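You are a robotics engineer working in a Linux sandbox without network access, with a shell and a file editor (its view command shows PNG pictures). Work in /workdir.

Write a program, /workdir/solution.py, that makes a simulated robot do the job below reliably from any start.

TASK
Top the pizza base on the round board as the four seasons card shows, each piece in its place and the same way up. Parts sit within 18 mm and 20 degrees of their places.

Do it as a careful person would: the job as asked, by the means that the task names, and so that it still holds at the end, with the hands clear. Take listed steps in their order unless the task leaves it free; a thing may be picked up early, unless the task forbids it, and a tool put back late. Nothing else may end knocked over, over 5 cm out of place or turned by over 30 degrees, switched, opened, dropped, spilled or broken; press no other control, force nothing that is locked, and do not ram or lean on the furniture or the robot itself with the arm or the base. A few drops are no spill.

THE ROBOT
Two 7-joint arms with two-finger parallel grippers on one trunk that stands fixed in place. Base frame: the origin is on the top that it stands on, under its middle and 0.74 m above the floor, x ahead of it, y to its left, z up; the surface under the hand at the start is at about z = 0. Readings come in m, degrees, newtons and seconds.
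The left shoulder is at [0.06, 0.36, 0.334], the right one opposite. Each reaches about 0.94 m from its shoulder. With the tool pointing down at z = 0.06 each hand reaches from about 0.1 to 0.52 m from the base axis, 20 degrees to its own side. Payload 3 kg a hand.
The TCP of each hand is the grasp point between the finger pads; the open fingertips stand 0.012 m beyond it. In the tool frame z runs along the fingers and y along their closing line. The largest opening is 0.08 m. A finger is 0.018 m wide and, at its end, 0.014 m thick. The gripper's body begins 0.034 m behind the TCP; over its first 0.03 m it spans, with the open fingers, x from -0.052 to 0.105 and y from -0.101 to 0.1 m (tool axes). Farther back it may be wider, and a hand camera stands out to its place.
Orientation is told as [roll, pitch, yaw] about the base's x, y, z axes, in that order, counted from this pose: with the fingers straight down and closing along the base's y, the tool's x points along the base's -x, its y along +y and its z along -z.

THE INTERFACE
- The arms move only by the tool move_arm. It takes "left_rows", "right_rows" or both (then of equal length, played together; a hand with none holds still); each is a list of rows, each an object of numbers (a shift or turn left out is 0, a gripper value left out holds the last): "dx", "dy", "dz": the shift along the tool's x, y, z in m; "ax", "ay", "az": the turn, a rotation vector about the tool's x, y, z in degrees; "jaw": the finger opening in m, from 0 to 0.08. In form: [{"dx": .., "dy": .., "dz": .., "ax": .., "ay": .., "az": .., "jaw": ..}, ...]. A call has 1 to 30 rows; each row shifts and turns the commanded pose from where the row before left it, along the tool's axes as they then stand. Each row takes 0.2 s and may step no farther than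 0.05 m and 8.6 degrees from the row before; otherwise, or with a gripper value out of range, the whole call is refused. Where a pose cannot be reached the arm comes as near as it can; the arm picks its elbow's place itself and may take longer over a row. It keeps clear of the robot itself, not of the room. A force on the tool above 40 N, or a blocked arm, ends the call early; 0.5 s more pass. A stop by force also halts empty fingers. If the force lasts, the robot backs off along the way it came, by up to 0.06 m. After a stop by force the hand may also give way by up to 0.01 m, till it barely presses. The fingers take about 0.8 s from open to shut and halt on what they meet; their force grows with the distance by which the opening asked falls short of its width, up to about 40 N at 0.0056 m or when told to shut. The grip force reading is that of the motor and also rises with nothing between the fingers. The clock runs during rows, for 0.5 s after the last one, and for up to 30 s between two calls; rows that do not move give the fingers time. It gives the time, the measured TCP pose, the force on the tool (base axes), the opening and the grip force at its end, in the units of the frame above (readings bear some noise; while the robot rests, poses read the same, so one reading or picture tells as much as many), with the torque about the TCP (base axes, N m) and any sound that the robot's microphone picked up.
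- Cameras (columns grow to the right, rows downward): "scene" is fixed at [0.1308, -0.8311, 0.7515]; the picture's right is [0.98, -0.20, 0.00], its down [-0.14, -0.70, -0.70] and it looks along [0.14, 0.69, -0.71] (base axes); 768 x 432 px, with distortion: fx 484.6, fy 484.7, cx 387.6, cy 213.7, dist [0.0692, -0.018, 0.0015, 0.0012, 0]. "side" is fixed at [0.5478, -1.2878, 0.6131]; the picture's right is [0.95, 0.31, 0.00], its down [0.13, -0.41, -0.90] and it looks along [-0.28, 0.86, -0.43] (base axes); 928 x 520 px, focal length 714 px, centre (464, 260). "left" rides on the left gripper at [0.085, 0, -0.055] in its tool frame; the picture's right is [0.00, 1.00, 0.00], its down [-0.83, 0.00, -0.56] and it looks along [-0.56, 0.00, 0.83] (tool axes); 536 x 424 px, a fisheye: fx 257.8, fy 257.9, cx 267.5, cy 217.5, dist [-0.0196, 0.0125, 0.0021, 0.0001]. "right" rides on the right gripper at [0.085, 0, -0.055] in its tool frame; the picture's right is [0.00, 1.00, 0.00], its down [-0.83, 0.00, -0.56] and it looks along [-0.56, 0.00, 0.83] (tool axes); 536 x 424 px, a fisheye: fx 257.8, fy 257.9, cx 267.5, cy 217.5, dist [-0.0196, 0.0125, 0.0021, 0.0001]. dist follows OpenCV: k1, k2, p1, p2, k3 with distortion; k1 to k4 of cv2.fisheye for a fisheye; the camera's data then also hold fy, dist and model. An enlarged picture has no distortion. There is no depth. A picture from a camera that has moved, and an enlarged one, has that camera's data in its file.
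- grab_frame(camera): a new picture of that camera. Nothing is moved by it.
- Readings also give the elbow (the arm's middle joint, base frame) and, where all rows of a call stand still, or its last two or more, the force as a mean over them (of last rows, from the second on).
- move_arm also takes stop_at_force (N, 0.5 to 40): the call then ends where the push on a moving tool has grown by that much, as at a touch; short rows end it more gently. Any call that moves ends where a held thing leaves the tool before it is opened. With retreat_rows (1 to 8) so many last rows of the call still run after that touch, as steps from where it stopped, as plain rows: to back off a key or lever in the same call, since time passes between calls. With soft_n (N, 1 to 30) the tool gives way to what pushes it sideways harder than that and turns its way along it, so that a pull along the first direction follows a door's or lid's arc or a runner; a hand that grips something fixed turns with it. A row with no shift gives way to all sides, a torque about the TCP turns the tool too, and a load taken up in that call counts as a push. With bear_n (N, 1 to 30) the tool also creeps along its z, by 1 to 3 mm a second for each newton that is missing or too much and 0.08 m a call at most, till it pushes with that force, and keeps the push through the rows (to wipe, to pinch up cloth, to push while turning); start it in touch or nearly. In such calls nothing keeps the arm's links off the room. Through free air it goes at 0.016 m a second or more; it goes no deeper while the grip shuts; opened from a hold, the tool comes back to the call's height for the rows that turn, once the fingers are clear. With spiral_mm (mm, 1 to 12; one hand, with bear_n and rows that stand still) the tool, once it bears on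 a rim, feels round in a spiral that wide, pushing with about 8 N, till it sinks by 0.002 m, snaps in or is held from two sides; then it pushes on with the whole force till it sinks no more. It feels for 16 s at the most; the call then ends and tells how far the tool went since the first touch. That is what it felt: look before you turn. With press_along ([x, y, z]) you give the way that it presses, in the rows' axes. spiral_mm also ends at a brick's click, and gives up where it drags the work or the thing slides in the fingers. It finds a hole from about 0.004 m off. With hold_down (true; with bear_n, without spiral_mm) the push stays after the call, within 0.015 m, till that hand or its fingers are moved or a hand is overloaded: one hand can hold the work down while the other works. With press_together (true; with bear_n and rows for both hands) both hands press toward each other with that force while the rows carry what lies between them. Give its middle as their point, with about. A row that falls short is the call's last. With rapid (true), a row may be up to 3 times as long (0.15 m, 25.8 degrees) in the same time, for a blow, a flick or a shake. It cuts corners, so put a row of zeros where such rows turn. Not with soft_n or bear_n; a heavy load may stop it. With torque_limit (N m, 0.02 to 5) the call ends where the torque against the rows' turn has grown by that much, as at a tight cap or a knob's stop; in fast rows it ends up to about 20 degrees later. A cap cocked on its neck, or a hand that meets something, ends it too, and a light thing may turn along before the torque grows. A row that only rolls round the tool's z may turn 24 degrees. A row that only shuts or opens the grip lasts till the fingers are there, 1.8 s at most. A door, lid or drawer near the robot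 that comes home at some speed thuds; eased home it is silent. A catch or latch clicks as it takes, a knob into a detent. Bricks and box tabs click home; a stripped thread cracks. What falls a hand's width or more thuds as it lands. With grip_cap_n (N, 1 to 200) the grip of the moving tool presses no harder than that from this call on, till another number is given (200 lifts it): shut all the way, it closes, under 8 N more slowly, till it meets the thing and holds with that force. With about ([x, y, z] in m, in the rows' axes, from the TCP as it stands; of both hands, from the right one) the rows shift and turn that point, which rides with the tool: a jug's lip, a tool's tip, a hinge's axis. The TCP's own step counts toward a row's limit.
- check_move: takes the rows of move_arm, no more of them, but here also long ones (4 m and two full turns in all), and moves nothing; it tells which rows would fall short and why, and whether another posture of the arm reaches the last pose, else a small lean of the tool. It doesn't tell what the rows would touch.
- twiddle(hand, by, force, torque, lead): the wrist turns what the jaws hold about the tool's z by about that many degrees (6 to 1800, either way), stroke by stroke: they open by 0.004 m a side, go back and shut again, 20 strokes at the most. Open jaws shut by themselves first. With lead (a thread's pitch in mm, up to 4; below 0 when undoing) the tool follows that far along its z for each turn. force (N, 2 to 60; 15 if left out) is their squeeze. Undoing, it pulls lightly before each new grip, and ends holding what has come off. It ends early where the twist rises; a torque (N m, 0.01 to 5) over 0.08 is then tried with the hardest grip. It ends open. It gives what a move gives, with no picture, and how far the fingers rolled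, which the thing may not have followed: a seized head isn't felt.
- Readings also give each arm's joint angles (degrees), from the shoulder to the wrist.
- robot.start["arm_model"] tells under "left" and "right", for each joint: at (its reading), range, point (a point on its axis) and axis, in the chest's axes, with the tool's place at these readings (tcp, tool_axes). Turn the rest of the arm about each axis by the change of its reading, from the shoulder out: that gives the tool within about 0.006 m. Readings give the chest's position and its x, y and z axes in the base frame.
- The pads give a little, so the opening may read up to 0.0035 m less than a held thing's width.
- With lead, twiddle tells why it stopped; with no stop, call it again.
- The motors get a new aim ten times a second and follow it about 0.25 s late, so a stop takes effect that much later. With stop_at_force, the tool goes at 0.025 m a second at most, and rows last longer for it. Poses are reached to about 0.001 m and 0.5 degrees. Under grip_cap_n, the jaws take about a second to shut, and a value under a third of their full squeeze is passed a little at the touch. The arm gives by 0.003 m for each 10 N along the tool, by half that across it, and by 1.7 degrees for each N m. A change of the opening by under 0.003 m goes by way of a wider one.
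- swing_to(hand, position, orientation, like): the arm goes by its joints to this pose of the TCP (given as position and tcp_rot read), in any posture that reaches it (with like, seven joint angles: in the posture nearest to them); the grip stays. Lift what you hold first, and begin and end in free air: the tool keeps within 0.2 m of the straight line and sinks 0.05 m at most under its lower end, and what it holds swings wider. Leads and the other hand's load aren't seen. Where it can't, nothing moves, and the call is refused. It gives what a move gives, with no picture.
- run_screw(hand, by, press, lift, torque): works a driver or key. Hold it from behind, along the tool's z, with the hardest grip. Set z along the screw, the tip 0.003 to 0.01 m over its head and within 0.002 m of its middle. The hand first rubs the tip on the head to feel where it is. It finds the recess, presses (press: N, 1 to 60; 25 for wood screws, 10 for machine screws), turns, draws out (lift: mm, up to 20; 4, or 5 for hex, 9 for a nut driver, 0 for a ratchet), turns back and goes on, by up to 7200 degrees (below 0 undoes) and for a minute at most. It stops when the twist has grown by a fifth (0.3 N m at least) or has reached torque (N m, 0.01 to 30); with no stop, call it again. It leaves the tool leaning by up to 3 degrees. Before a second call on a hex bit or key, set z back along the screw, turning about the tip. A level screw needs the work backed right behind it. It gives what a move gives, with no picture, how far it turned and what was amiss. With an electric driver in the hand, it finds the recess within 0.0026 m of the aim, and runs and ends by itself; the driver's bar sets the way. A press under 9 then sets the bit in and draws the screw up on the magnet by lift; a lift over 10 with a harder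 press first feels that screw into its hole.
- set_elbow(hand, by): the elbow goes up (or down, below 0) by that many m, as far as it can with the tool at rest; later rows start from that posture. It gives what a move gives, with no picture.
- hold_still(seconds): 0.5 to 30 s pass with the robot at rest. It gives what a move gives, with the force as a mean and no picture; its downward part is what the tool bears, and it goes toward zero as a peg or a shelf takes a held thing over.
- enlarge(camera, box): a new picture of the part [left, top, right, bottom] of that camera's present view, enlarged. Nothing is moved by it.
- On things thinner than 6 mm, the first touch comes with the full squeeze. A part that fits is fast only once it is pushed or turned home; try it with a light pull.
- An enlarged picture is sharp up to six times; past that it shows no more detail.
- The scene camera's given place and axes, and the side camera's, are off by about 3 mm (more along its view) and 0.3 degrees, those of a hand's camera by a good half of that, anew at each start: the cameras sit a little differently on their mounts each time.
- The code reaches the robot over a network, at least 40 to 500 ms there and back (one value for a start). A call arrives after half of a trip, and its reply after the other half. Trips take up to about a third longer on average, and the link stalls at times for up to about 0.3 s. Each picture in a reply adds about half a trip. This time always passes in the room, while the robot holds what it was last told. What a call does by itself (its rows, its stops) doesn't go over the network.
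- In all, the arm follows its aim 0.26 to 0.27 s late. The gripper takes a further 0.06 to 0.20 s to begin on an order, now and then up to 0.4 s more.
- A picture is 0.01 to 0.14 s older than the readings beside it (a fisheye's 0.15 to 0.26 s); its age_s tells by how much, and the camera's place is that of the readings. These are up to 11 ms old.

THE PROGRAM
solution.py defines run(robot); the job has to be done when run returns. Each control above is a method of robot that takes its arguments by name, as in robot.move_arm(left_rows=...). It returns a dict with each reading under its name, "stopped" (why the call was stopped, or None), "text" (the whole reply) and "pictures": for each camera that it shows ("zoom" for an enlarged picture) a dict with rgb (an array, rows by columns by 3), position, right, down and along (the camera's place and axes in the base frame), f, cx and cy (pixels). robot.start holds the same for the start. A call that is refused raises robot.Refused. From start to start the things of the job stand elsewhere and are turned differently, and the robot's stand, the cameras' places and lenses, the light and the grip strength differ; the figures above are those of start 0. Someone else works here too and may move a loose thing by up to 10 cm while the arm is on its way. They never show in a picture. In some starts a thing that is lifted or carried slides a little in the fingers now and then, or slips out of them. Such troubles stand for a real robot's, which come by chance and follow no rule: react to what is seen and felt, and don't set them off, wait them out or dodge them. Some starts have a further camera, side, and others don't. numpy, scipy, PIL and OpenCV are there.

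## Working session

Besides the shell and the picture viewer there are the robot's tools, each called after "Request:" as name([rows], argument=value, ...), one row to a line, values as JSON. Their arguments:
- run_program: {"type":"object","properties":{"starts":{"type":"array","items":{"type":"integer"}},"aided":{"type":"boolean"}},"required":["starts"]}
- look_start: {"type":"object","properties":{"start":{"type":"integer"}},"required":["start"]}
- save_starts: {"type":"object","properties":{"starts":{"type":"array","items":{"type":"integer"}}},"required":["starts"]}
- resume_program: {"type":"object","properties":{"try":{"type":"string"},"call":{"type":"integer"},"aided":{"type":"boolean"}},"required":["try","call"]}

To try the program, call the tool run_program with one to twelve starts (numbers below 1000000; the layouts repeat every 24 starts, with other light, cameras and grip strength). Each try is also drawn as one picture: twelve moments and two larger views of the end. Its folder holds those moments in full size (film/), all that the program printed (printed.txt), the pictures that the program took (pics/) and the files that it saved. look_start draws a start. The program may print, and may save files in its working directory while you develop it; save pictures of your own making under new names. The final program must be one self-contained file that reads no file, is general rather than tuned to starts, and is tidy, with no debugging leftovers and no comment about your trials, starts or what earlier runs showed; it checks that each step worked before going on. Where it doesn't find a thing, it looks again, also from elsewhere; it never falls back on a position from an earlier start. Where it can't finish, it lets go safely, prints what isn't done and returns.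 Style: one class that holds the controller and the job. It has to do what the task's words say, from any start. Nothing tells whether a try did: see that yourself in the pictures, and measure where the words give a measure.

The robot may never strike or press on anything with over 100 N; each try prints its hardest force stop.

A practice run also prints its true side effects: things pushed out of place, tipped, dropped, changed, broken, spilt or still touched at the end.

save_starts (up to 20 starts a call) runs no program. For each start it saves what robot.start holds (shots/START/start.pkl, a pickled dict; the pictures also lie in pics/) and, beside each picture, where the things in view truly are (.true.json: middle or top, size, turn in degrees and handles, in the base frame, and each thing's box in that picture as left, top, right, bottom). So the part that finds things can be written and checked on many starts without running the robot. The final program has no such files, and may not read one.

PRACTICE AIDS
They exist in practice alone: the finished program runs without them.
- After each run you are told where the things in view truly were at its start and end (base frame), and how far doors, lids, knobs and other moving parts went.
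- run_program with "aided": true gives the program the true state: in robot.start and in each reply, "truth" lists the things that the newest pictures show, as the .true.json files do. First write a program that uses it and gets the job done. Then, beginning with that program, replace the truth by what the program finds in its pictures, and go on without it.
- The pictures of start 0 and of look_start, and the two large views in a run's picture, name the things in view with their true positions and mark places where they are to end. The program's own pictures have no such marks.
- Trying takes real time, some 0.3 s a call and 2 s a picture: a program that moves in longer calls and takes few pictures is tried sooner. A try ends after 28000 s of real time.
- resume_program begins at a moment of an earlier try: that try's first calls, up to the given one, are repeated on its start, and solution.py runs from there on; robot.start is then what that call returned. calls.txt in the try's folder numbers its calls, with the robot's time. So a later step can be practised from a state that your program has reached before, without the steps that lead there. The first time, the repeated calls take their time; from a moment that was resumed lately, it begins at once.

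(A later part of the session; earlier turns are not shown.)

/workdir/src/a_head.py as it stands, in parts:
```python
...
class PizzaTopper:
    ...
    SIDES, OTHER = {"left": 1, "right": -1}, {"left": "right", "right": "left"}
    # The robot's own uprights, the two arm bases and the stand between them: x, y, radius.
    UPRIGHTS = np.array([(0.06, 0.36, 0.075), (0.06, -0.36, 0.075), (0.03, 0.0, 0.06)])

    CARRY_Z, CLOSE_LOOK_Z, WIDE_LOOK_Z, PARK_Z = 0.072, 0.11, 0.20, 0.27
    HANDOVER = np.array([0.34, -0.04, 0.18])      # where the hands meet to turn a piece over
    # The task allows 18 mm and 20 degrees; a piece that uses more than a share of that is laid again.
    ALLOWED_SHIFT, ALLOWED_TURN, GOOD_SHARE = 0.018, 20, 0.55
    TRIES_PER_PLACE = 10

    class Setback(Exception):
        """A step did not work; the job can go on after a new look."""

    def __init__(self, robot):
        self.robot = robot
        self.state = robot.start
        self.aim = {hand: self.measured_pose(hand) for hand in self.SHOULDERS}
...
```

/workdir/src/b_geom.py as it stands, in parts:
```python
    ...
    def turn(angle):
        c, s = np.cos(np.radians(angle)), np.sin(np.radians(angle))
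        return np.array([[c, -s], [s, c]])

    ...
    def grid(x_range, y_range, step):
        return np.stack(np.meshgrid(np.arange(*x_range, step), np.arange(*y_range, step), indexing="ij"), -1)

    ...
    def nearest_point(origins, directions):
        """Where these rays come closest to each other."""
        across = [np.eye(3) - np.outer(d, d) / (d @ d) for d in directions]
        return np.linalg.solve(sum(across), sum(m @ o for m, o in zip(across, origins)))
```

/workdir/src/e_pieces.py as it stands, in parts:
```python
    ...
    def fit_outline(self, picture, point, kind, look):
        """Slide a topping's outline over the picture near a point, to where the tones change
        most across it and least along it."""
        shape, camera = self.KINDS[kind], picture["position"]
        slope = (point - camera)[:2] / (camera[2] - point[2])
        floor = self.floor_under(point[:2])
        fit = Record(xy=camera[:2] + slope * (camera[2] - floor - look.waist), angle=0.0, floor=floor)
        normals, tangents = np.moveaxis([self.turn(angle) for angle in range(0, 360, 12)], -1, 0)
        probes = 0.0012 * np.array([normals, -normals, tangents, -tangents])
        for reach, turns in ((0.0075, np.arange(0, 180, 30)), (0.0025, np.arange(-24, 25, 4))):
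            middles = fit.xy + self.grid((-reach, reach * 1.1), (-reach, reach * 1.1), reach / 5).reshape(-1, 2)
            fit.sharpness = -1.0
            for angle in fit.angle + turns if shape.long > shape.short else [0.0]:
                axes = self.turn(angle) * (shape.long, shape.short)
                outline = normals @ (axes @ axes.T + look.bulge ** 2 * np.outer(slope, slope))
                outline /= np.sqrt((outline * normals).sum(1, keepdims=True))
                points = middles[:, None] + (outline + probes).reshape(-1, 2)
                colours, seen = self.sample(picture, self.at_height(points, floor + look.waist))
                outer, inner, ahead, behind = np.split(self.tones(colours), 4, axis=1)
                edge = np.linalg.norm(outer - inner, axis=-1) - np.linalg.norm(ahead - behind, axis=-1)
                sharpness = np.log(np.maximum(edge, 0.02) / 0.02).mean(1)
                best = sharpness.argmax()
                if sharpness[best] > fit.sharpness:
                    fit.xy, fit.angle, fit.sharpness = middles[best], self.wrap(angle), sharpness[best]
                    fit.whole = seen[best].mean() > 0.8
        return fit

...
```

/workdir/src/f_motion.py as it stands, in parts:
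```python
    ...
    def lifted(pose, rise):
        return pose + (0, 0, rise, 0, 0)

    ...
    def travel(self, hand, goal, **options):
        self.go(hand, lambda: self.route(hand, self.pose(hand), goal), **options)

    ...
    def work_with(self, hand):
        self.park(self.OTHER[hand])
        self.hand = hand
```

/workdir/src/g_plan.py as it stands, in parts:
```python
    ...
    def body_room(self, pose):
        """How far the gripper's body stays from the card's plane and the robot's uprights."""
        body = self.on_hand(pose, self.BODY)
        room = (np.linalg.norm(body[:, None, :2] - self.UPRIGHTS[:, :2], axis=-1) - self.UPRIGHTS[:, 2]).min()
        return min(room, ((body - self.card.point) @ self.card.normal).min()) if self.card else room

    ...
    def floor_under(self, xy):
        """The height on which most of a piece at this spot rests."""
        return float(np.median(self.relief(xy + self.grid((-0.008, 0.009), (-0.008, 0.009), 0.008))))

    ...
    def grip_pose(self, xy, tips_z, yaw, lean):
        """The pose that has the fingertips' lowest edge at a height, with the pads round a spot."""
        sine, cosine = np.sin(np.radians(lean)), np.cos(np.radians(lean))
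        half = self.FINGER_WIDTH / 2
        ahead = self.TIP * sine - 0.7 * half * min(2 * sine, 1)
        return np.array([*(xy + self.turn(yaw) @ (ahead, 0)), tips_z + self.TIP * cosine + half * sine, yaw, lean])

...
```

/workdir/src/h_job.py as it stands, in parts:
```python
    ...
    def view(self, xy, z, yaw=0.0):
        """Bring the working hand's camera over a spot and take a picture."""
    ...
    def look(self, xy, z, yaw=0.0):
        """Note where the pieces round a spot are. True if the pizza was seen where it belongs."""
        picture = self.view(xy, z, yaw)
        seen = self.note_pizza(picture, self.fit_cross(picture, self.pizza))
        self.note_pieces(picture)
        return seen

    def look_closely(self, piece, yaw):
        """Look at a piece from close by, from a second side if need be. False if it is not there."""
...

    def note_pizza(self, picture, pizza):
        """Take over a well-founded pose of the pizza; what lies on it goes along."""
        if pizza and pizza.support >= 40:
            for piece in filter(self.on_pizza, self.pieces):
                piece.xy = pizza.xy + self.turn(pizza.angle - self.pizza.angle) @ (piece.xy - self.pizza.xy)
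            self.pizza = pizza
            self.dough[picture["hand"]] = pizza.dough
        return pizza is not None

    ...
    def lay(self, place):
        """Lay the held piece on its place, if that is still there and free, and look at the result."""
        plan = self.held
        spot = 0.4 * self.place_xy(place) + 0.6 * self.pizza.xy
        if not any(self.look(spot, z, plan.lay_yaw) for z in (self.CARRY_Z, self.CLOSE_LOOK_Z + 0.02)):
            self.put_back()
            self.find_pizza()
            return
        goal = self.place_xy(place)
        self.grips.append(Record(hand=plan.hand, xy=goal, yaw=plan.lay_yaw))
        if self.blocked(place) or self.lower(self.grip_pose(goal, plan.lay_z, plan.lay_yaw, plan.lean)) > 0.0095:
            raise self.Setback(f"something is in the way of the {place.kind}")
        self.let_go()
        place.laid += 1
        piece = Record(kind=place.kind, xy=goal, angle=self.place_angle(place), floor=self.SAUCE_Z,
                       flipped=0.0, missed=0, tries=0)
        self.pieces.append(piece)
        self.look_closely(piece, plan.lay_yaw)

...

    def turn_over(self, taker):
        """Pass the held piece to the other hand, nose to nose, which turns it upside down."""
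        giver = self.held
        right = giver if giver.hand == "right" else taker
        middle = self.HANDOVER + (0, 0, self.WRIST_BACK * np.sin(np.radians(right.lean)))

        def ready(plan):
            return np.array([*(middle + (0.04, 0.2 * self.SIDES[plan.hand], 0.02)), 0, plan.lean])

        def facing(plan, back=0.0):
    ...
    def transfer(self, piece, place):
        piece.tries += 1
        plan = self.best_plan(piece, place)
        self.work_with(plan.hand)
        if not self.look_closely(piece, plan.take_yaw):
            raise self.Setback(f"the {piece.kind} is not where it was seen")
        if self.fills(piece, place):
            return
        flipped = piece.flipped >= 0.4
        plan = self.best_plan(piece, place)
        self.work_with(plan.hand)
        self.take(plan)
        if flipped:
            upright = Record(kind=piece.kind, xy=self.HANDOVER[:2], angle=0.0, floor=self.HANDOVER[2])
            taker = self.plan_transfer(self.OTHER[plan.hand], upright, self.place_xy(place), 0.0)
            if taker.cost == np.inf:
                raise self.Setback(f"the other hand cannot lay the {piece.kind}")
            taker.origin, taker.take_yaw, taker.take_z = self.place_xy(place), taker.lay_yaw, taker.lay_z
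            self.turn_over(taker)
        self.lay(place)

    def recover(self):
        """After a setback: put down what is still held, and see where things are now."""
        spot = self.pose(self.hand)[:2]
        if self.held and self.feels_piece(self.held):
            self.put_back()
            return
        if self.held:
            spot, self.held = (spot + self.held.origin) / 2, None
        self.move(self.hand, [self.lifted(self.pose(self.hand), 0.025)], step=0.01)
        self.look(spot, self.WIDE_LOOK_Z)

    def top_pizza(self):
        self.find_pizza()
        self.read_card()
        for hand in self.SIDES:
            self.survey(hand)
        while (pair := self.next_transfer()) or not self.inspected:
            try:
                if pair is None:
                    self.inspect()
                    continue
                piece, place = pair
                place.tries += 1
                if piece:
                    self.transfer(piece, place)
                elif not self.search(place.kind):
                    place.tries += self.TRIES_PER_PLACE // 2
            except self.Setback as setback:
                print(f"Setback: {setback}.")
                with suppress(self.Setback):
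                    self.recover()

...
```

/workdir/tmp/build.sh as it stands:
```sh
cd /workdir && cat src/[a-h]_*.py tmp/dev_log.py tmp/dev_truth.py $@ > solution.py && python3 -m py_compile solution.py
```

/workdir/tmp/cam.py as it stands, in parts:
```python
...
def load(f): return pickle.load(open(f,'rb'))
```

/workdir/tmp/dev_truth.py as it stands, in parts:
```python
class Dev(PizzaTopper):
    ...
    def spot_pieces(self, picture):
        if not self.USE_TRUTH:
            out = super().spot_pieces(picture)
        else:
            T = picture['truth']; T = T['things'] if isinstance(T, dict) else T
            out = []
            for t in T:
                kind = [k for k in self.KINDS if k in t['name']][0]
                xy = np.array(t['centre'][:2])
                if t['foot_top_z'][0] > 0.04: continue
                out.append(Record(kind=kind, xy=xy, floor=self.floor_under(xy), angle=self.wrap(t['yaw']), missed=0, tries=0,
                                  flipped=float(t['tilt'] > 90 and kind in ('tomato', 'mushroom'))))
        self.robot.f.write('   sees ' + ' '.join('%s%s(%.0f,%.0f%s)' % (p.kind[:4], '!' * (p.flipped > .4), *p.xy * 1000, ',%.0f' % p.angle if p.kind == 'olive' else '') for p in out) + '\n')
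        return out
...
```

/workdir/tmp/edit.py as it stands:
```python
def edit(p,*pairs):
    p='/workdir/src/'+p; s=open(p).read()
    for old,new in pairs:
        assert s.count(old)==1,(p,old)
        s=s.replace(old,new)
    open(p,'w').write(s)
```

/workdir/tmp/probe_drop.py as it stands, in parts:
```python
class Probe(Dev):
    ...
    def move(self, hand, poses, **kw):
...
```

```bash
cd /workdir; cat tmp/probe_mozz.py tmp/probe_mozz2.py; for d in runs/0[0-3]*; do if grep -q "mozz" $d/solution.py && grep -q "class Probe" $d/solution.py; then echo -n "$d:$(wc -l < $d/printed.txt) "; fi; done; echo; grep -l "ramp" runs/*/printed.txt | head -3 | xargs cat | cut -c1-200 | head -14
```

```text
class Probe(Dev):
    USE_TRUTH = True
    def run(self):
        self.find_pizza(); self.look(self.pizza.xy, 0.2)
        for hand in self.SIDES: self.trays[hand] = Record(xy=self.pizza.xy + (0, 0.26 * self.SIDES[hand]), angle=0)
        pieces = sorted((p for p in self.pieces if p.kind == 'mozzarella'), key=lambda p: -p.xy[1])
        for piece, mode in zip(pieces, '1230'):
            hand = 'left' if piece.xy[1] > self.pizza.xy[1] else 'right'
            self.work_with(hand)
            piece.floor = self.TRAY_Z
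            out = [mode + ':']
            def note(tag=''):
                out.append('%s%.1f/%.1f%s' % (tag, self.gap(hand) * 1000, self.state[hand + '_grip_force'], '!' if self.state['stopped'] else ''))
            for i in range(6):
                plan = self.plan_transfer(hand, piece, piece.xy, 0)
                self.grips += [Record(hand=hand, xy=piece.xy, yaw=plan.take_yaw)] * 3
                pose = lambda z: self.grip_pose(plan.origin, z, plan.take_yaw, plan.lean)
                self.move(hand, self.route(hand, self.pose(hand), pose(0.03)), jaw=0.051); self.move(hand, [pose(plan.take_z)], step=0.005, stop_at_force=3)
                self.move(hand, [], jaw=0, grip_cap_n=1); note()
                self.move(hand, [pose(0.05), pose(0.05) + (0.04, 0, 0, 0, 0), pose(0.05)], step=0.025, rest=12); note('^')
                self.move(hand, [pose(plan.take_z + 0.001)], step=0.01); out.append('%.1f;' % (self.gap(hand) * 1000))
                self.move(hand, [], jaw=0.044); self.move(hand, [pose(0.035)])
                T = self.robot.last.get('truth'); T = T['things'] if isinstance(T, dict) else T
                if self.gap(hand) and '^0.' in out[-2]: break
            print(' '.join(out))
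        self.park(self.hand)

def run(robot):
    Probe(Logged(robot)).run()

import time
class Probe(Dev):
    USE_TRUTH = True
    def run(self):
        self.find_pizza(); self.look(self.pizza.xy, 0.2)
        for hand in self.SIDES: self.trays[hand] = Record(xy=self.pizza.xy + (0, 0.26 * self.SIDES[hand]), angle=0)
        pieces = sorted((p for p in self.pieces if p.kind == 'mozzarella'), key=lambda p: -p.xy[1])
        f = open('closures.txt', 'w')
        for n, piece in enumerate(pieces):
            hand = 'left' if piece.xy[1] > self.pizza.xy[1] else 'right'
            self.work_with(hand)
            piece.floor = self.TRAY_Z
            plan = self.plan_transfer(hand, piece, piece.xy, 0)
            pose = lambda z: self.grip_pose(plan.origin, z, plan.take_yaw, plan.lean)
            self.move(hand, self.route(hand, self.pose(hand), pose(0.03)), jaw=0.051, grip_cap_n=200)
            self.move(hand, [pose(plan.take_z + 0.0005)], step=0.003, stop_at_force=3)
            def rd():
                dt = self.state['t'] - self.t0; self.t0 = self.state['t']
                return '%.1f:%.1f/%.1f' % (dt, self.gap(hand) * 1000, self.state[hand + '_grip_force'])
            sign = 1
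            for i in range(10):
                self.move(hand, [], jaw=0.058); self.t0 = self.state['t']
                sign = -sign
                self.state = self.robot.move_arm(**{hand + '_rows': [{'dx': 0.0005 * sign, 'jaw': 0.0}]}, grip_cap_n=1)
                out = [rd()]
                time.sleep(3.0); self.t0 += 3
                for k in range(3):
                    sign = -sign
                    self.state = self.robot.move_arm(**{hand + '_rows': [{'dx': 0.0005 * sign}]})
                    out.append(rd())
                f.write('%s %d %s\n' % (hand, i, ' '.join(out))); f.flush()
                if self.gap(hand) < 0.030: break
            self.move(hand, [], jaw=0.044); self.move(hand, [pose(0.035)])
        self.park(self.hand)

def run(robot):
    Probe(Logged(robot)).run()
runs/016_start0:29 runs/017_start1:76 runs/018_start102:15 runs/018_start107:16 runs/019_start102:1 runs/019_start107:1 runs/019_start112:2 runs/020_start112:4 runs/020_start71:4 runs/022_start112:4 runs/022_start41:4 runs/022_start71:4 runs/023_start112:4 runs/023_start71:4 runs/024_start112:4 runs/024_start41:4 runs/024_start71:4 runs/025_start102:4 runs/025_start112:4 runs/025_start41:4 runs/025_start71:4 runs/026_start123:1 runs/027_start112:8 runs/027_start71:8 runs/032_start112:24 runs/032_start71:24 runs/033_start1012:0 runs/033_start102:0 runs/033_start112:0 runs/033_start123:0 runs/033_start41:0 runs/033_start71:0 runs/034_start41:0 runs/034_start71:0 runs/035_start1012:0 runs/035_start41:0 runs/035_start71:0 runs/036_start1012:0 runs/036_start71:0 runs/039_start107:24 runs/039_start112:6 runs/039_start123:15 runs/039_start137:13 runs/039_start141:12 runs/039_start152:20 
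1 0 1.5s 63.8/0.0 | 2.4s 48.9/0.0 | 3.3s 36.6/0.2
2 0 1.5s 64.0/0.0 | 2.4s 51.9/0.0 | 3.3s 36.6/0.0
4 0 1.5s 65.8/0.1 | 2.4s 51.5/0.0 | 3.3s 38.9/0.1
7 0 1.5s 63.1/0.0 | 2.4s 49.7/0.2 | 3.3s 37.6/0.2
20 0 1.4s 49.7/0.0 | 2.3s 27.2/0.1 | 3.3s 2.9/0.2
1 0.01 1.4s 63.5/0.0 | 2.3s 51.2/0.1 | 3.2s 36.5/0.0
2 0.01 1.4s 65.5/0.1 | 2.5s 50.4/0.1 | 3.5s 35.2/0.2
7 0.01 1.4s 63.8/0.1 | 2.3s 51.6/0.1 | 3.2s 37.0/0.1
ramp 0.001 0 2.4s 52.0/0.1 3.3s 52.0/0.1
ramp 0.001 0.001 2.8s 51.8/0.2 3.7s 51.8/0.1
ramp 0.0031 0 2.9s 33.9/0.0 4.3s 33.9/0.0
ramp 0.0031 0.001 2.3s 34.6/0.1 3.2s 34.6/0.1
t: 66.2
left_position: [0.5872, -0.0314, 0.3199]
```

```bash
cd /workdir; for d in runs/020_start112 runs/022_start112 runs/023_start112 runs/024_start112 runs/025_start112 runs/034_start41 runs/035_start41 runs/036_start71; do echo "== $d"; sed -n '/^class Probe/,$p' $d/solution.py | grep -E "jaw|mode" | grep -v "jaw=0.044\|route(" | cut -c1-210; head -c 420 $d/printed.txt; done
```

```text
== runs/020_start112
        for piece, (cap, jaw) in zip(pieces, [(1, 0), (2, 0), (2, 0.0315), (3, 0)]):
            self.travel(hand, pose(0.04), jaw=0.046); self.move(hand, [pose(plan.take_z)], step=0.005, stop_at_force=3)
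            out = ['%s cap %s jaw %s:' % (hand[0], cap, jaw)]
            self.move(hand, [], jaw=jaw, grip_cap_n=cap); note('%.1fs ' % (self.state['t'] - t))
                self.move(hand, [], jaw=0, grip_cap_n=c, rest=3); note('[%d]' % c)
            self.move(hand, [], jaw=0.046); self.move(hand, [pose(0.05)])
l cap 1 jaw 0: 1.5s 34.6/8.2 32.9/1.8 32.9/2.2 32.9/2.2 up 32.9/2.5 dn 32.9/2.1 [3]32.9/1.7 [4]29.6/0.2 [5]28.3/4.7 [6]28.3/5.3 [7]28.3/4.9 [8]28.0/5.7 [10]26.7/7.3 [12]24.7/9.7
l cap 2 jaw 0: 1.7s 33.5/5.2 32.6/2.6 32.6/2.8 32.6/2.8 up 32.6/2.5 dn 32.6/2.5 [3]32.6/2.5 [4]32.6/2.8 [5]31.9/3.6 [6]31.9/3.4 [7]31.0/4.2 [8]30.7/5.5 [10]29.2/7.6 [12]27.7/11.4
r cap 2 jaw 0.0315: 2.3s 33.4/4.5 32.7/2.3 32.7/3.1 32.7/2.8 up== runs/022_start112
        for piece, mode in zip(pieces, 'ABCD'):
            self.travel(hand, pose(0.04), jaw=0.051); self.move(hand, [pose(plan.take_z)], step=0.005, stop_at_force=3)
            out = [mode]
                if mode == 'A': self.move(hand, [], jaw=0.0315, grip_cap_n=7)
                    ramp = np.linspace(0.040, 0.030, 11) if mode == 'C' else np.linspace(0.040, 0.032, 13)
                    self.state = self.robot.move_arm(**{hand + '_rows': [{'jaw': float(j)} for j in ramp]}, grip_cap_n=7)
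                if mode in 'BD':
                self.move(hand, [], jaw=0.051)
A 31.7/0.0! 26.8/19.0 31.3/1.0 31.5/0.7 33.7/0.0 32.8/0.2 32.9/0.1 26.3/17.0
B 36.3/0.1! ^32.2/0.0 30.6/1.8 ^32.7/0.1 32.2/0.6 ^32.2/0.3 35.2/0.0 ^32.3/0.8 25.7/12.6 ^32.1/0.1 32.3/1.6 ^32.2/1.2 34.1/0.1 ^33.7/0.0 31.8/1.2 ^31.8/0.3
C 30.2/2.5! 30.3/2.0 30.3/0.6 32.0/0.0! 30.3/0.1! 30.1/1.6 29.7/2.0 29.9/0.0!
D 32.5/0.6 ^32.5/0.4 31.8/0.9 ^32.1/0.1 33.6/0.1 ^31.8/0.0 32.0/0.4 ^32.0/0.3 32.1/0.4 ^32.1/0.6 35.3/0.1 ^32== runs/023_start112
        for piece, mode in zip(pieces, 'ABCD'):
            self.travel(hand, pose(0.04), jaw=0.051); self.move(hand, [pose(plan.take_z)], step=0.005, stop_at_force=3)
            out = [mode]
                if mode == 'A': self.move(hand, [], jaw=0, grip_cap_n=1)
                if mode == 'B': self.move(hand, [], jaw=0, grip_cap_n=2.5)
                if mode == 'C': self.move(hand, [], jaw=0.040, grip_cap_n=200); self.move(hand, [], jaw=0.0335)
                if mode == 'D': self.move(hand, [], jaw=0.0335, grip_cap_n=200)
                self.move(hand, [], jaw=0.051)
A 35.2/0.7 >31.1/4.0 35.1/0.8 >30.5/2.3 35.3/0.9 >29.7/11.3 32.0/3.4 >31.3/2.7 30.6/11.6 >28.9/4.2 32.4/1.0 >32.2/0.8 31.9/2.0 >31.9/1.1 32.3/1.2 >32.3/0.5
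B 32.9/5.5 >32.3/3.5 33.2/5.7 >32.4/3.4 32.0/4.6 >31.8/3.7 34.6/1.8 >30.9/4.9 34.4/1.8 >30.6/5.3 33.4/3.3 >33.2/2.2 32.9/5.3 >32.2/2.9 34.1/2.2 >29.1/12.0
C 33.9/0.1! >33.7/1.4 33.7/1.0 >33.7/0.7 34.0/2.0! >36.1/0.0! 33.7/1.2! >33.7/1.7 33.7/1.0 >33.8/1.3! 33.0/0.== runs/024_start112
        for piece, mode in zip(pieces, 'ABCD'):
            self.travel(hand, pose(0.04), jaw=0.051); self.move(hand, [pose(plan.take_z)], step=0.005, stop_at_force=3)
            out = [mode]
            cap, jaw = dict(A=(1, 0.0315), B=(2, 0.0315), C=(1, 0.033), D=(2, 0.030))[mode]
                self.move(hand, [], jaw=jaw, grip_cap_n=cap)
                self.move(hand, [], jaw=0.046)
A 35.2/0.7 >32.1/3.2! 34.3/1.0 >34.3/1.3 34.1/0.6 >34.1/0.5 34.5/1.0 >34.5/0.9 34.1/0.9 >34.1/1.4 33.9/1.7 >33.8/1.0 35.3/0.9 >35.3/0.8 33.2/6.5 >31.7/2.8!
B 33.8/1.5 >32.6/3.1 34.6/8.0 >32.1/3.2 33.7/5.0 >32.9/2.5 31.7/4.5 >32.6/7.4! 34.4/2.3 >34.1/1.5 34.9/0.8 >34.9/0.7 34.2/1.6 >34.1/1.6 35.0/1.2 >31.8/1.9!
C 36.0/0.5 >33.0/0.0! 33.0/0.8 >33.2/1.0! 34.0/0.9 >46.9/0.1! 33.1/1.0 >33.1/0.6! 33.7/9.7 >33.1/0.2! 32.6/1== runs/025_start112
        for piece, mode in zip(pieces, '1230'):
            out = [mode + ':']
                self.move(hand, [], jaw=0, grip_cap_n=1); note()
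1: 35.2/0.7 ^25.3/0.0! 0.0; 33.6/5.4 ^32.6/2.9 32.6; 35.1/1.4 ^35.1/1.0 35.1; 35.2/0.4 ^35.2/0.7 35.2; 35.7/0.1 ^35.7/0.8 35.7; 36.7/1.2 ^25.9/0.1! 0.0;
2: 35.4/9.5 ^33.5/2.2 33.5; 34.6/3.3 ^34.0/1.6 34.0; 33.3/4.5 ^32.6/2.5 32.6; 34.1/1.5 ^33.9/1.2 34.0; 35.0/0.6 ^35.2/0.8 35.2; 34.4/1.7 ^34.3/1.3 34.3;
3: 36.6/0.6 ^32.2/2.4 30.3; 35.2/0.8 ^35.2/1.0 35.2; 34.9/1.9 ^34.9/1.5 34.9; 34.3/1.3 ^34.3/0.9 34.3; 34.5/1.3 ^3== runs/034_start41
                self.move(hand, [], jaw=0.042)
                    if k == 0: rows[0]['jaw'] = 0.0; rows += [{'dz': 0.0}] * extra
== runs/035_start41
                self.move(hand, [], jaw=0.051); self.t0 = self.state['t']
                self.move(hand, [], jaw=0.0, grip_cap_n=1)
                out = [rd()]; mode = '-'
                    mode = 'NSB'[(count + n) % 3]
                    if mode != 'N': time.sleep(1.0); self.t0 += 1
                    opt = {'grip_cap_n': 2.5} if mode == 'B' and (self.grip_force(hand) > 2.5 or self.gap(hand) < 0.0315) else {}
                f.write('%s %d %s %s\n' % (hand, i, mode, ' '.join(out))); f.flush()
== runs/036_start71
                self.move(hand, [], jaw=0.058); self.t0 = self.state['t']
                self.state = self.robot.move_arm(**{hand + '_rows': [{'dx': 0.0005 * sign, 'jaw': 0.0}]}, grip_cap_n=1)
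```

```bash
cd /workdir; cp -r src tmp/src_before_perch; cat tmp/edit.py; cd tmp; python3 - <<'E'
from edit import edit
edit('e_pieces.py',
("""        floor = self.floor_under(point[:2])
        fit = Record(xy=camera[:2] + slope * (camera[2] - floor - look.waist), angle=0.0, floor=floor)
""","""
        def middle_on(floor):
            return camera[:2] + slope * (camera[2] - floor - look.waist)

        perch = max((piece.perch for piece in self.pieces
                     if piece.kind == kind and np.linalg.norm(middle_on(piece.perch) - piece.xy) < 0.012), default=0.0)
        floor = perch or self.floor_under(point[:2])
        fit = Record(xy=middle_on(floor), angle=0.0, floor=floor, perch=perch, slope=slope)
"""))
edit('h_job.py',
("""    def note_pizza(self, picture, pizza):
""","""    def measure_perch(self, piece):
        \"\"\"See from two sides whether a piece has come to rest on top of another, and how high that is.\"\"\"
        sightings = []
        for aside in (0.045, -0.045):
            shown = self.spot_pieces(self.view(piece.xy + (0, aside), self.CLOSE_LOOK_Z + 0.02))
            sightings += [found for found in shown
                          if found.kind == piece.kind and np.linalg.norm(found.xy - piece.xy) < 0.022][:1]
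        if len(sightings) == 2:
            foot = self.nearest_point([np.r_[found.xy, found.floor] for found in sightings],
                                      [np.r_[found.slope, -1] for found in sightings])
            piece.xy, floor = foot[:2], self.floor_under(foot[:2])
            piece.perch = min(foot[2], floor + 0.018) if foot[2] > floor + 0.007 else 0.0
            piece.floor = piece.perch or floor

    def note_pizza(self, picture, pizza):
"""),
("flipped=0.0, missed=0, tries=0)","perch=0.0, flipped=0.0, missed=0, tries=0)"),
("""    def turn_over(self, taker):
""","""    def skim(self):
        \"\"\"Pass the fingertips just over the toppings, which tips over one that stands on its edge.\"\"\"
        self.inspected = False
        self.work_with("left")
        tips_z = self.SAUCE_Z + max(shape.height for shape in self.KINDS.values()) + 0.003
        for yaw in (0, -70):
            for spots in self.grid((-0.11, 0.111), (-0.09, 0.091), 0.036).swapaxes(0, 1):
                poses = [self.grip_pose(self.pizza.xy + self.turn(yaw) @ spot, tips_z, yaw, 0) for spot in spots]
                if lane := [pose for pose in poses if self.body_room(pose) > 0.01]:
                    self.travel("left", self.lifted(lane[0], 0.02), jaw=0.008, rest=2)
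                    self.move("left", lane, step=0.005, stop_at_force=2.5)

    def turn_over(self, taker):
"""),
("""        self.work_with(plan.hand)
        if not self.look_closely(piece, plan.take_yaw):
""","""        self.work_with(plan.hand)
        if place.tries > 1:
            self.measure_perch(piece)
        if not self.look_closely(piece, plan.take_yaw):
"""),
("""                    place.tries += self.TRIES_PER_PLACE // 2
""","""                    place.tries += self.TRIES_PER_PLACE // 3
                    self.skim()
"""))
edit('a_head.py',("TRIES_PER_PLACE = 10","TRIES_PER_PLACE = 15"))
E
sed -i 's/missed=0, tries=0,$/missed=0, tries=0, perch=0.0, slope=np.zeros(2),/' dev_truth.py
python3 - <<'E'
s=open('/workdir/tmp/dev_truth.py').read()
s=s.replace("    def recover(self):","""    def measure_perch(self, piece):
        super().measure_perch(piece)
        T = self.robot.last.get('truth') or []; T = T['things'] if isinstance(T, dict) else T
        t = min((t for t in T if piece.kind in t['name']), key=lambda t: np.linalg.norm(t['centre'][:2] - piece.xy), default=None)
        self.robot.f.write('   PERCH %s xy %s perch %.4f floor %.4f true %s\\n' % (piece.kind, piece.xy.round(3), piece.perch, self.floor_under(piece.xy), t and (t['centre'], round(t['centre'][2] - t['size'][2] / 2, 4), t['tilt'])))
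    def skim(self):
        self.robot.f.write('   RECOVER skim\\n'); super().skim()
    def recover(self):""")
open('/workdir/tmp/dev_truth.py','w').write(s)
E
cd ..; sh tmp/build.sh tmp/probe_drop.py
```

```text
def edit(p,*pairs):
    p='/workdir/src/'+p; s=open(p).read()
    for old,new in pairs:
        assert s.count(old)==1,(p,old)
        s=s.replace(old,new)
    open(p,'w').write(s)
```

```bash
cd /workdir; sh tmp/build.sh; for s in 243 244 247 249; do tail -1 runs/045_start$s/calls.txt | cut -c1-100; done; tail -1 runs/044_start141/calls.txt | cut -c1-100
```

```text
444 864.8 s move_arm
819 1697.1 s move_arm
689 1359.1 s move_arm
642 1409.1 s move_arm
960 2052.0 s move_arm
```

Request:
resume_program(try="045_start243", call=444, aided=true)

```text
start 243: the program ran to its end; ended at 1319 s after 180 calls; force stops 0; side effects: none; picture: runs/046_start243/film.png
truly, at the start (base frame, m): mozzarella slice middle [0.24, -0.484, 0.015], turned -82.0 degrees; sausage slice middle [0.306, -0.475, 0.014], turned -45.0 degrees; sausage slice middle [0.371, -0.466, 0.014], turned -8.0 degrees; sausage slice middle [0.437, -0.457, 0.014], turned 29.0 degrees; mozzarella slice middle [0.277, 0.115, 0.015], turned -35.0 degrees; black olive middle [0.343, 0.109, 0.017], turned 2.0 degrees; black olive middle [0.409, 0.104, 0.017], turned 39.0 degrees; black olive middle [0.474, 0.098, 0.017], turned 76.0 degrees; mozzarella slice middle [0.269, 0.052, 0.015], turned 25.0 degrees; mushroom cap middle [0.334, 0.046, 0.016], turned 62.0 degrees; mushroom cap middle [0.4, 0.04, 0.016], turned 99.0 degrees; mushroom cap middle [0.466, 0.035, 0.016], turned 136.0 degrees; mozzarella slice middle [0.235, -0.42, 0.015], turned 98.0 degrees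; tomato half middle [0.3, -0.411, 0.016], turned 135.0 degrees; tomato half middle [0.365, -0.402, 0.016], turned 172.0 degrees; tomato half middle [0.431, -0.393, 0.016], turned -151.0 degrees
truly, at the end (base frame, m): mozzarella slice middle [0.388, -0.218, 0.027], turned -122.0 degrees; sausage slice middle [0.379, -0.273, 0.026], turned 46.0 degrees; sausage slice middle [0.423, -0.25, 0.026], turned 39.0 degrees; sausage slice middle [0.445, -0.212, 0.026], turned 73.0 degrees; mozzarella slice middle [0.389, -0.152, 0.027], turned -36.0 degrees; black olive middle [0.381, -0.097, 0.029], turned -94.0 degrees; black olive middle [0.421, -0.119, 0.029], turned -89.0 degrees; black olive middle [0.443, -0.158, 0.029], turned 89.0 degrees; mozzarella slice middle [0.324, -0.15, 0.027], turned 8.0 degrees; mushroom cap middle [0.292, -0.116, 0.028], turned 26.0 degrees; mushroom cap middle [0.326, -0.096, 0.028], turned -5.0 degrees; mushroom cap middle [0.27, -0.154, 0.028], turned 149.0 degrees; mozzarella slice middle [0.321, -0.217, 0.027], turned 72.0 degrees; tomato half middle [0.291, -0.253, 0.028], turned 168.0 degrees; tomato half middle [0.33, -0.272, 0.028], turned -178.0 degrees; tomato half middle [0.269, -0.212, 0.028], turned -149.0 degrees
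Setback: the fingers met something above the sausage.
Setback: the fingers met something above the sausage.
All 16 pieces lie in their places.
```

Request:
resume_program(try="045_start247", call=689, aided=true)

```text
start 247: the program ran to its end; ended at 1374 s after 10 calls; force stops 2, the hardest at 40 N; side effects: none; picture: runs/047_start247/film.png
truly, at the start (base frame, m): mozzarella slice middle [0.263, -0.48, 0.015], turned -91.0 degrees; sausage slice middle [0.329, -0.481, 0.014], turned -54.0 degrees; sausage slice middle [0.395, -0.482, 0.014], turned -17.0 degrees; sausage slice middle [0.461, -0.484, 0.014], turned 20.0 degrees; mozzarella slice middle [0.243, 0.086, 0.015], turned -28.0 degrees; black olive middle [0.309, 0.088, 0.017], turned 9.0 degrees; black olive middle [0.375, 0.09, 0.017], turned 46.0 degrees; black olive middle [0.441, 0.092, 0.017], turned 83.0 degrees; mozzarella slice middle [0.242, 0.022, 0.015], turned 32.0 degrees; mushroom cap middle [0.308, 0.024, 0.016], turned 69.0 degrees; mushroom cap middle [0.374, 0.026, 0.016], turned 106.0 degrees; mushroom cap middle [0.44, 0.028, 0.016], turned 143.0 degrees; mozzarella slice middle [0.267, -0.416, 0.015], turned 89.0 degrees; tomato half middle [0.333, -0.417, 0.016], turned 126.0 degrees; tomato half middle [0.399, -0.419, 0.016], turned 163.0 degrees; tomato half middle [0.465, -0.42, 0.016], turned -160.0 degrees
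truly, at the end (base frame, m): mozzarella slice middle [0.39, -0.219, 0.027], turned -135.0 degrees; sausage slice middle [0.273, -0.209, 0.026], turned -98.0 degrees; sausage slice middle [0.42, -0.251, 0.026], turned -52.0 degrees; sausage slice middle [0.44, -0.214, 0.026], turned 24.0 degrees; mozzarella slice middle [0.388, -0.153, 0.027], turned 58.0 degrees; black olive middle [0.392, -0.217, 0.042], turned -89.0 degrees; black olive middle [0.383, -0.101, 0.029], turned -94.0 degrees; black olive middle [0.421, -0.124, 0.029], turned 89.0 degrees; mozzarella slice middle [0.325, -0.154, 0.027], turned 33.0 degrees; mushroom cap middle [0.296, -0.119, 0.028], turned 9.0 degrees; mushroom cap middle [0.277, -0.156, 0.028], turned 134.0 degrees; mushroom cap middle [0.331, -0.103, 0.028], turned 172.0 degrees; mozzarella slice middle [0.322, -0.221, 0.027], turned 54.0 degrees; tomato half middle [0.287, -0.251, 0.028], turned 158.0 degrees; tomato half middle [0.279, -0.211, 0.04], turned 58.0 degrees; tomato half middle [0.324, -0.272, 0.028], turned -122.0 degrees
Cannot go on: the left hand did not get there: out of reach.
Not done: no topping was laid.
```

```bash
cd /workdir; grep -v RESID runs/047_start247/log.txt | cut -c1-200; grep -E "PERCH|RECOVER|PLAN" runs/046_start243/log.txt | cut -c1-160; python3 - <<'E'
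import pickle
s=pickle.load(open('/workdir/shots/0/start.pkl','rb'))
for h in ('left','right'):
    m=s['arm_model'][h]
    print(h,[ (j['at'],j['range']) for j in (m['joints'] if 'joints' in m else m)])
import glob
for f in sorted(glob.glob('/workdir/shots/*/start.pkl'))[:6]:
    s=pickle.load(open(f,'rb')); print(s['left_joint angles'],s['right_joint angles'])
E
```

```text
1 move_arm move<move<go<travel t=1360.9 right rows=2 pos=[0.3274, -0.5508, 0.2703] rot=[-0.2, -0.3, 0.1] F=[0.2, -1.2, -0.4] gap=0.0596 g=0.1 q=[92, 56, -128, 159, 44, 70, -71] {}
2 move_arm move<move<go<travel t=1364.5 left rows=15 pos=[0.3377, -0.1499, 0.1963] rot=[0.0, 0.0, 0.1] F=[-0.1, 0.6, -0.1] gap=0.0594 g=0.1 q=[16, 22, 48, 119, -22, 48, 77] {}
3 grab_frame snap<snap<view<find_pizza {'camera': 'left'}
   picture 1
4 move_arm move<move<go<travel t=1367.0 left rows=8 pos=[0.4398, -0.0941, 0.3203] rot=[0.0, -35.9, -0.3] F=[-0.9, 0.4, -0.9] gap=0.0793 g=0.1 q=[15, 2, 40, 125, -48, 42, 88] {}
5 grab_frame snap<snap<read_card<top_pizza {'camera': 'left'}
   picture 2
6 move_arm move<move<go<travel t=1368.5 left rows=6 pos=[0.4356, -0.1913, 0.3137] rot=[0.1, -35.8, 0.0] F=[-0.2, -0.6, -0.4] gap=0.0793 g=0.2 q=[25, 19, 41, 106, -57, 56, 95] {}
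7 move_arm move<move<go<travel t=1369.5 left rows=4 pos=[0.4354, -0.1917, 0.3142] rot=[-0.1, -35.9, 0.0] F=[0.0, 0.7, -0.1] gap=0.0793 g=0.2 q=[25, 19, 41, 106, -57, 55, 96] {}
8 move_arm move<move<go<travel t=1370.5 left rows=4 pos=[0.4364, -0.194, 0.3137] rot=[0.0, -35.8, 0.0] F=[-0.4, 0.6, 0.4] gap=0.0793 g=0.0 q=[25, 20, 41, 106, -57, 56, 95] {}
9 move_arm move<move<go<travel t=1373.6 left rows=12 pos=[0.3304, 0.2018, 0.2645] rot=[-0.1, -0.1, -0.3] F=[-0.4, -0.1, -0.2] gap=0.0604 g=0.0 q=[22, -39, 9, 165, 7, 54, 24] {}
10 move_arm move<move<go<travel t=1374.4 right rows=1 pos=[0.3275, -0.576, 0.2719] rot=[-0.2, -0.3, 0.2] F=[0.2, 0.8, 0.4] gap=0.0596 g=0.0 q=[87, 52, -127, 157, 43, 67, -73] {}
   RECOVER skim
   PERCH sausage xy [ 0.455 -0.204] perch 0.0000 floor 0.0200 true ([0.456, -0.204, 0.026], 0.02, 0)
   PLAN sausage left [ 0.453 -0.202] cost 5.14 lean 0 hold 0.0066 take_yaw -16 lay_yaw 0 lay_z 0.0271
   RECOVER the fingers met something above the sausage
   PERCH sausage xy [ 0.459 -0.204] perch 0.0000 floor 0.0200 true ([0.456, -0.204, 0.026], 0.02, 0)
   PLAN sausage left [ 0.454 -0.201] cost 8.46 lean 18 hold 0.0066 take_yaw -120 lay_yaw -44 lay_z 0.0271
   RECOVER the fingers met something above the sausage
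   PLAN sausage left [ 0.453 -0.232] cost 6.43 lean 0 hold 0.0066 take_yaw -64 lay_yaw -24 lay_z 0.0271
   PERCH sausage xy [ 0.456 -0.206] perch 0.0000 floor 0.0200 true ([0.456, -0.204, 0.026], 0.02, 0)
   PLAN sausage right [ 0.453 -0.205] cost 6.79 lean 0 hold 0.006 take_yaw -12 lay_yaw 16 lay_z 0.0274Traceback (most recent call last):
  File "<stdin>", line 5, in <module>
TypeError: string indices must be integers, not 'str'
```

```bash
cd /workdir; ls; wc -l src/*.py; cat tmp/build.sh
```

```text
__pycache__
pics
runs
shots
solution.py
src
start0
tmp
   91 src/a_head.py
   73 src/b_geom.py
   71 src/c_pizza.py
   85 src/d_card.py
  139 src/e_pieces.py
  124 src/f_motion.py
  116 src/g_plan.py
  425 src/h_job.py
 1124 total
cd /workdir && cat src/[a-h]_*.py tmp/dev_log.py tmp/dev_truth.py $@ > solution.py && python3 -m py_compile solution.py
```

```bash
cd /workdir; cat src/a_head.py src/b_geom.py
```

```text
"""Top a pizza base as the card behind it shows.

Lengths are in metres and angles in degrees, in the robot's base frame. A hand's pose is
(x, y, z, yaw, lean), where a positive lean tips the hand's top away from its camera.
"""
from contextlib import suppress
from types import SimpleNamespace as Record

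import cv2
import numpy as np
from scipy.optimize import least_squares
from scipy.spatial.transform import Rotation


class PizzaTopper:
    """Reads the card, finds the pizza and the toppings, and lays them one by one."""

    # The toppings in the card's order: half length, half width and height; how far above its foot
    # the fingertips may end, and their squeeze in newtons. Cheese and sausage crush easily.
    KINDS = {
        "mozzarella": Record(long=0.0185, short=0.0185, height=0.013, hold=0.002, squeeze=1),
        "sausage": Record(long=0.015, short=0.015, height=0.012, hold=0.004, squeeze=3),
        "olive": Record(long=0.0125, short=0.0095, height=0.018, hold=0.0055, squeeze=7),
        "mushroom": Record(long=0.016, short=0.016, height=0.016, hold=0.0055, squeeze=7),
        "tomato": Record(long=0.015, short=0.015, height=0.017, hold=0.003, squeeze=7),
    }

    # How they look from above, by kind and by whether they lie upside down. The outline is that of an
    # ellipsoid with its middle at the height `waist` and the half height `bulge`, and has at least
    # the sharpness `edge`. Redness, yellowness and lightness, less the dough's, are `tones` +- `spread`.
    LOOKS = {
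        ("mozzarella", False): Record(waist=0.0095, bulge=0.007, edge=1.55,
                                      tones=(-0.11, -0.21, 0.0), spread=(0.14, 0.15, 0.75)),
        ("sausage", False): Record(waist=0.012, bulge=0.0, edge=2.2,
                                   tones=(0.36, -0.13, -0.45), spread=(0.34, 0.17, 0.7)),
        ("olive", False): Record(waist=0.009, bulge=0.009, edge=2.4,
                                 tones=(0.03, -0.3, -1.45), spread=(0.2, 0.2, 0.7)),
        ("mushroom", False): Record(waist=0.009, bulge=0.011, edge=1.9,
                                    tones=(0.06, -0.07, -0.5), spread=(0.18, 0.2, 0.85)),
        ("mushroom", True): Record(waist=0.009, bulge=0.011, edge=1.8,
                                   tones=(0.05, -0.01, -0.35), spread=(0.18, 0.19, 0.8)),
        ("tomato", False): Record(waist=0.005, bulge=0.011, edge=2.2,
                                  tones=(0.83, 0.37, -0.6), spread=(0.3, 0.35, 0.75)),
        ("tomato", True): Record(waist=0.016, bulge=0.0, edge=2.1,
                                 tones=(0.6, 0.28, -0.4), spread=(0.55, 0.6, 0.8)),
    }

    # The pizza on its board, and the trays.
    SAUCE_RADIUS, RIM_FOOT, RIM_RADIUS, BOARD_RADIUS = 0.114, 0.112, 0.140, 0.150
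    STRIP_HALF_WIDTH = 0.004
    TRAY_HALF_SIZE = (0.134, 0.068)
    TRAY_Z, BOARD_Z, SAUCE_Z, STRIP_Z, RIM_Z = 0.008, 0.012, 0.020, 0.0255, 0.0315

    # The hand: fingertips beyond the TCP, a finger's section, and points as ahead, left and up from the TCP.
    TIP, FINGER_WIDTH, FINGER_THICKNESS = 0.012, 0.018, 0.014
    CAMERA = np.array([-0.085, 0.0, 0.055])
    BODY = np.array([(x, y, z) for x, z in ((-0.024, 0.034), (0.024, 0.034), (0.035, 0.1))
                     for y in (-0.102, -0.05, 0.05, 0.102)]
                    + [(x, y, 0.042) for x in (-0.105, -0.07, 0.052) for y in (-0.02, 0.02)] + [(0.06, 0, 0.26)])
    # The arm: the wrist's axis lies this far behind the TCP and this far to the shoulder's side.
    WRIST_BACK, WRIST_ASIDE = 0.207, 0.088
    FOLDED, STRETCHED = 0.222, 0.69       # the comfortable range from shoulder to wrist
    SHOULDERS = {"left": np.array([0.06, 0.36, 0.334]), "right": np.array([0.06, -0.36, 0.334])}
    SIDES, OTHER = {"left": 1, "right": -1}, {"left": "right", "right": "left"}
    # The robot's own uprights, the two arm bases and the stand between them: x, y, radius.
    UPRIGHTS = np.array([(0.06, 0.36, 0.075), (0.06, -0.36, 0.075), (0.03, 0.0, 0.06)])

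    CARRY_Z, CLOSE_LOOK_Z, WIDE_LOOK_Z, PARK_Z = 0.072, 0.11, 0.20, 0.27
    HANDOVER = np.array([0.34, -0.04, 0.18])      # where the hands meet to turn a piece over
    # The task allows 18 mm and 20 degrees; a piece that uses more than a share of that is laid again.
    ALLOWED_SHIFT, ALLOWED_TURN, GOOD_SHARE = 0.018, 20, 0.55
    TRIES_PER_PLACE = 15

    class Setback(Exception):
        """A step did not work; the job can go on after a new look."""

    def __init__(self, robot):
        self.robot = robot
        self.state = robot.start
        self.aim = {hand: self.measured_pose(hand) for hand in self.SHOULDERS}
        self.pizza = None       # its middle, and the direction of the strip that points to the card
        self.card = None        # a point on its face, and the face's normal
        self.trays = {}         # by the hand on whose side each lies
        self.places = []
        self.pieces = []
        self.grips = []         # where and how the fingers have been already
        self.dough = {}         # its tones, as each hand's camera shows them
        self.hand = "left"      # the one at work
        self.held = None        # the plan of the piece in the fingers
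        self.inspected = False

    # ------------------------------------------------------------------ geometry

    @staticmethod
    def turn(angle):
        c, s = np.cos(np.radians(angle)), np.sin(np.radians(angle))
        return np.array([[c, -s], [s, c]])

    @staticmethod
    def wrap(angle, period=180):
        return (angle + period / 2) % period - period / 2

    @staticmethod
    def at_height(xy, z):
        xy = np.asarray(xy, float)
        return np.concatenate([xy, np.broadcast_to(z, xy.shape[:-1])[..., None]], -1)

    @staticmethod
    def tool_axes(yaw, pitch=0.0, roll=0.0):
        turned = Rotation.from_euler("xyz", [roll, pitch, yaw], degrees=True)
        return turned.as_matrix() @ np.diag([-1.0, 1.0, -1.0])

    @staticmethod
    def camera_axes(picture):
        return np.array([picture["right"], picture["down"], picture["along"]], float)

    def project(self, picture, points):
        """The pixels of these points, and whether each is in clear view."""
        x, y, z = np.moveaxis((points - picture["position"]) @ self.camera_axes(picture).T, -1, 0)
        seen = z > 0.01
        z = np.maximum(z, 0.01)
        a, b = x / z, y / z
        k = picture.get("dist")
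        if picture.get("model") == "fisheye":
            r = np.hypot(a, b) + 1e-9
            t = np.arctan(r)
            between = picture.get("between_fingers", 0.0)
            seen &= (t < 1.05) & (b < np.where(np.abs(a) < between, 0.5, 0.22 if between else 0.1))
            scale = t * np.polyval([k[3], k[2], k[1], k[0], 1], t * t) / r
            a, b = a * scale, b * scale
        elif k is not None:
            r2 = a * a + b * b
            seen &= r2 < 1.5
            scale = np.polyval([k[4], k[1], k[0], 1], r2)
            a, b = (a * scale + 2 * k[2] * a * b + k[3] * (r2 + 2 * a * a),
                    b * scale + 2 * k[3] * a * b + k[2] * (r2 + 2 * b * b))
        u, v = picture["f"] * a + picture["cx"], picture.get("fy", picture["f"]) * b + picture["cy"]
        rows, columns = picture["rgb"].shape[:2]
        seen &= (u >= 1) & (u < columns - 2) & (v >= 1) & (v < rows - 2)
        return u.astype(np.float32), v.astype(np.float32), seen

    def sample(self, picture, points):
        """The colours at a two-dimensional array of points, and whether each is in view."""
        u, v, seen = self.project(picture, points)
        colours = cv2.remap(picture["rgb"].astype(np.float32), u, v, cv2.INTER_LINEAR,
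                            borderMode=cv2.BORDER_REPLICATE)
        return colours, seen

    @staticmethod
    def grid(x_range, y_range, step):
        return np.stack(np.meshgrid(np.arange(*x_range, step), np.arange(*y_range, step), indexing="ij"), -1)

    @staticmethod
    def tones(colours):
        """Redness, yellowness and lightness, as logarithms, so that shade changes only the last."""
        r, g, b = np.moveaxis(np.log(colours + 8.0), -1, 0)
        return np.stack([r - g, g - b, (r + g) / 2], -1)

    @staticmethod
    def nearest_point(origins, directions):
        """Where these rays come closest to each other."""
        across = [np.eye(3) - np.outer(d, d) / (d @ d) for d in directions]
        return np.linalg.solve(sum(across), sum(m @ o for m, o in zip(across, origins)))
```

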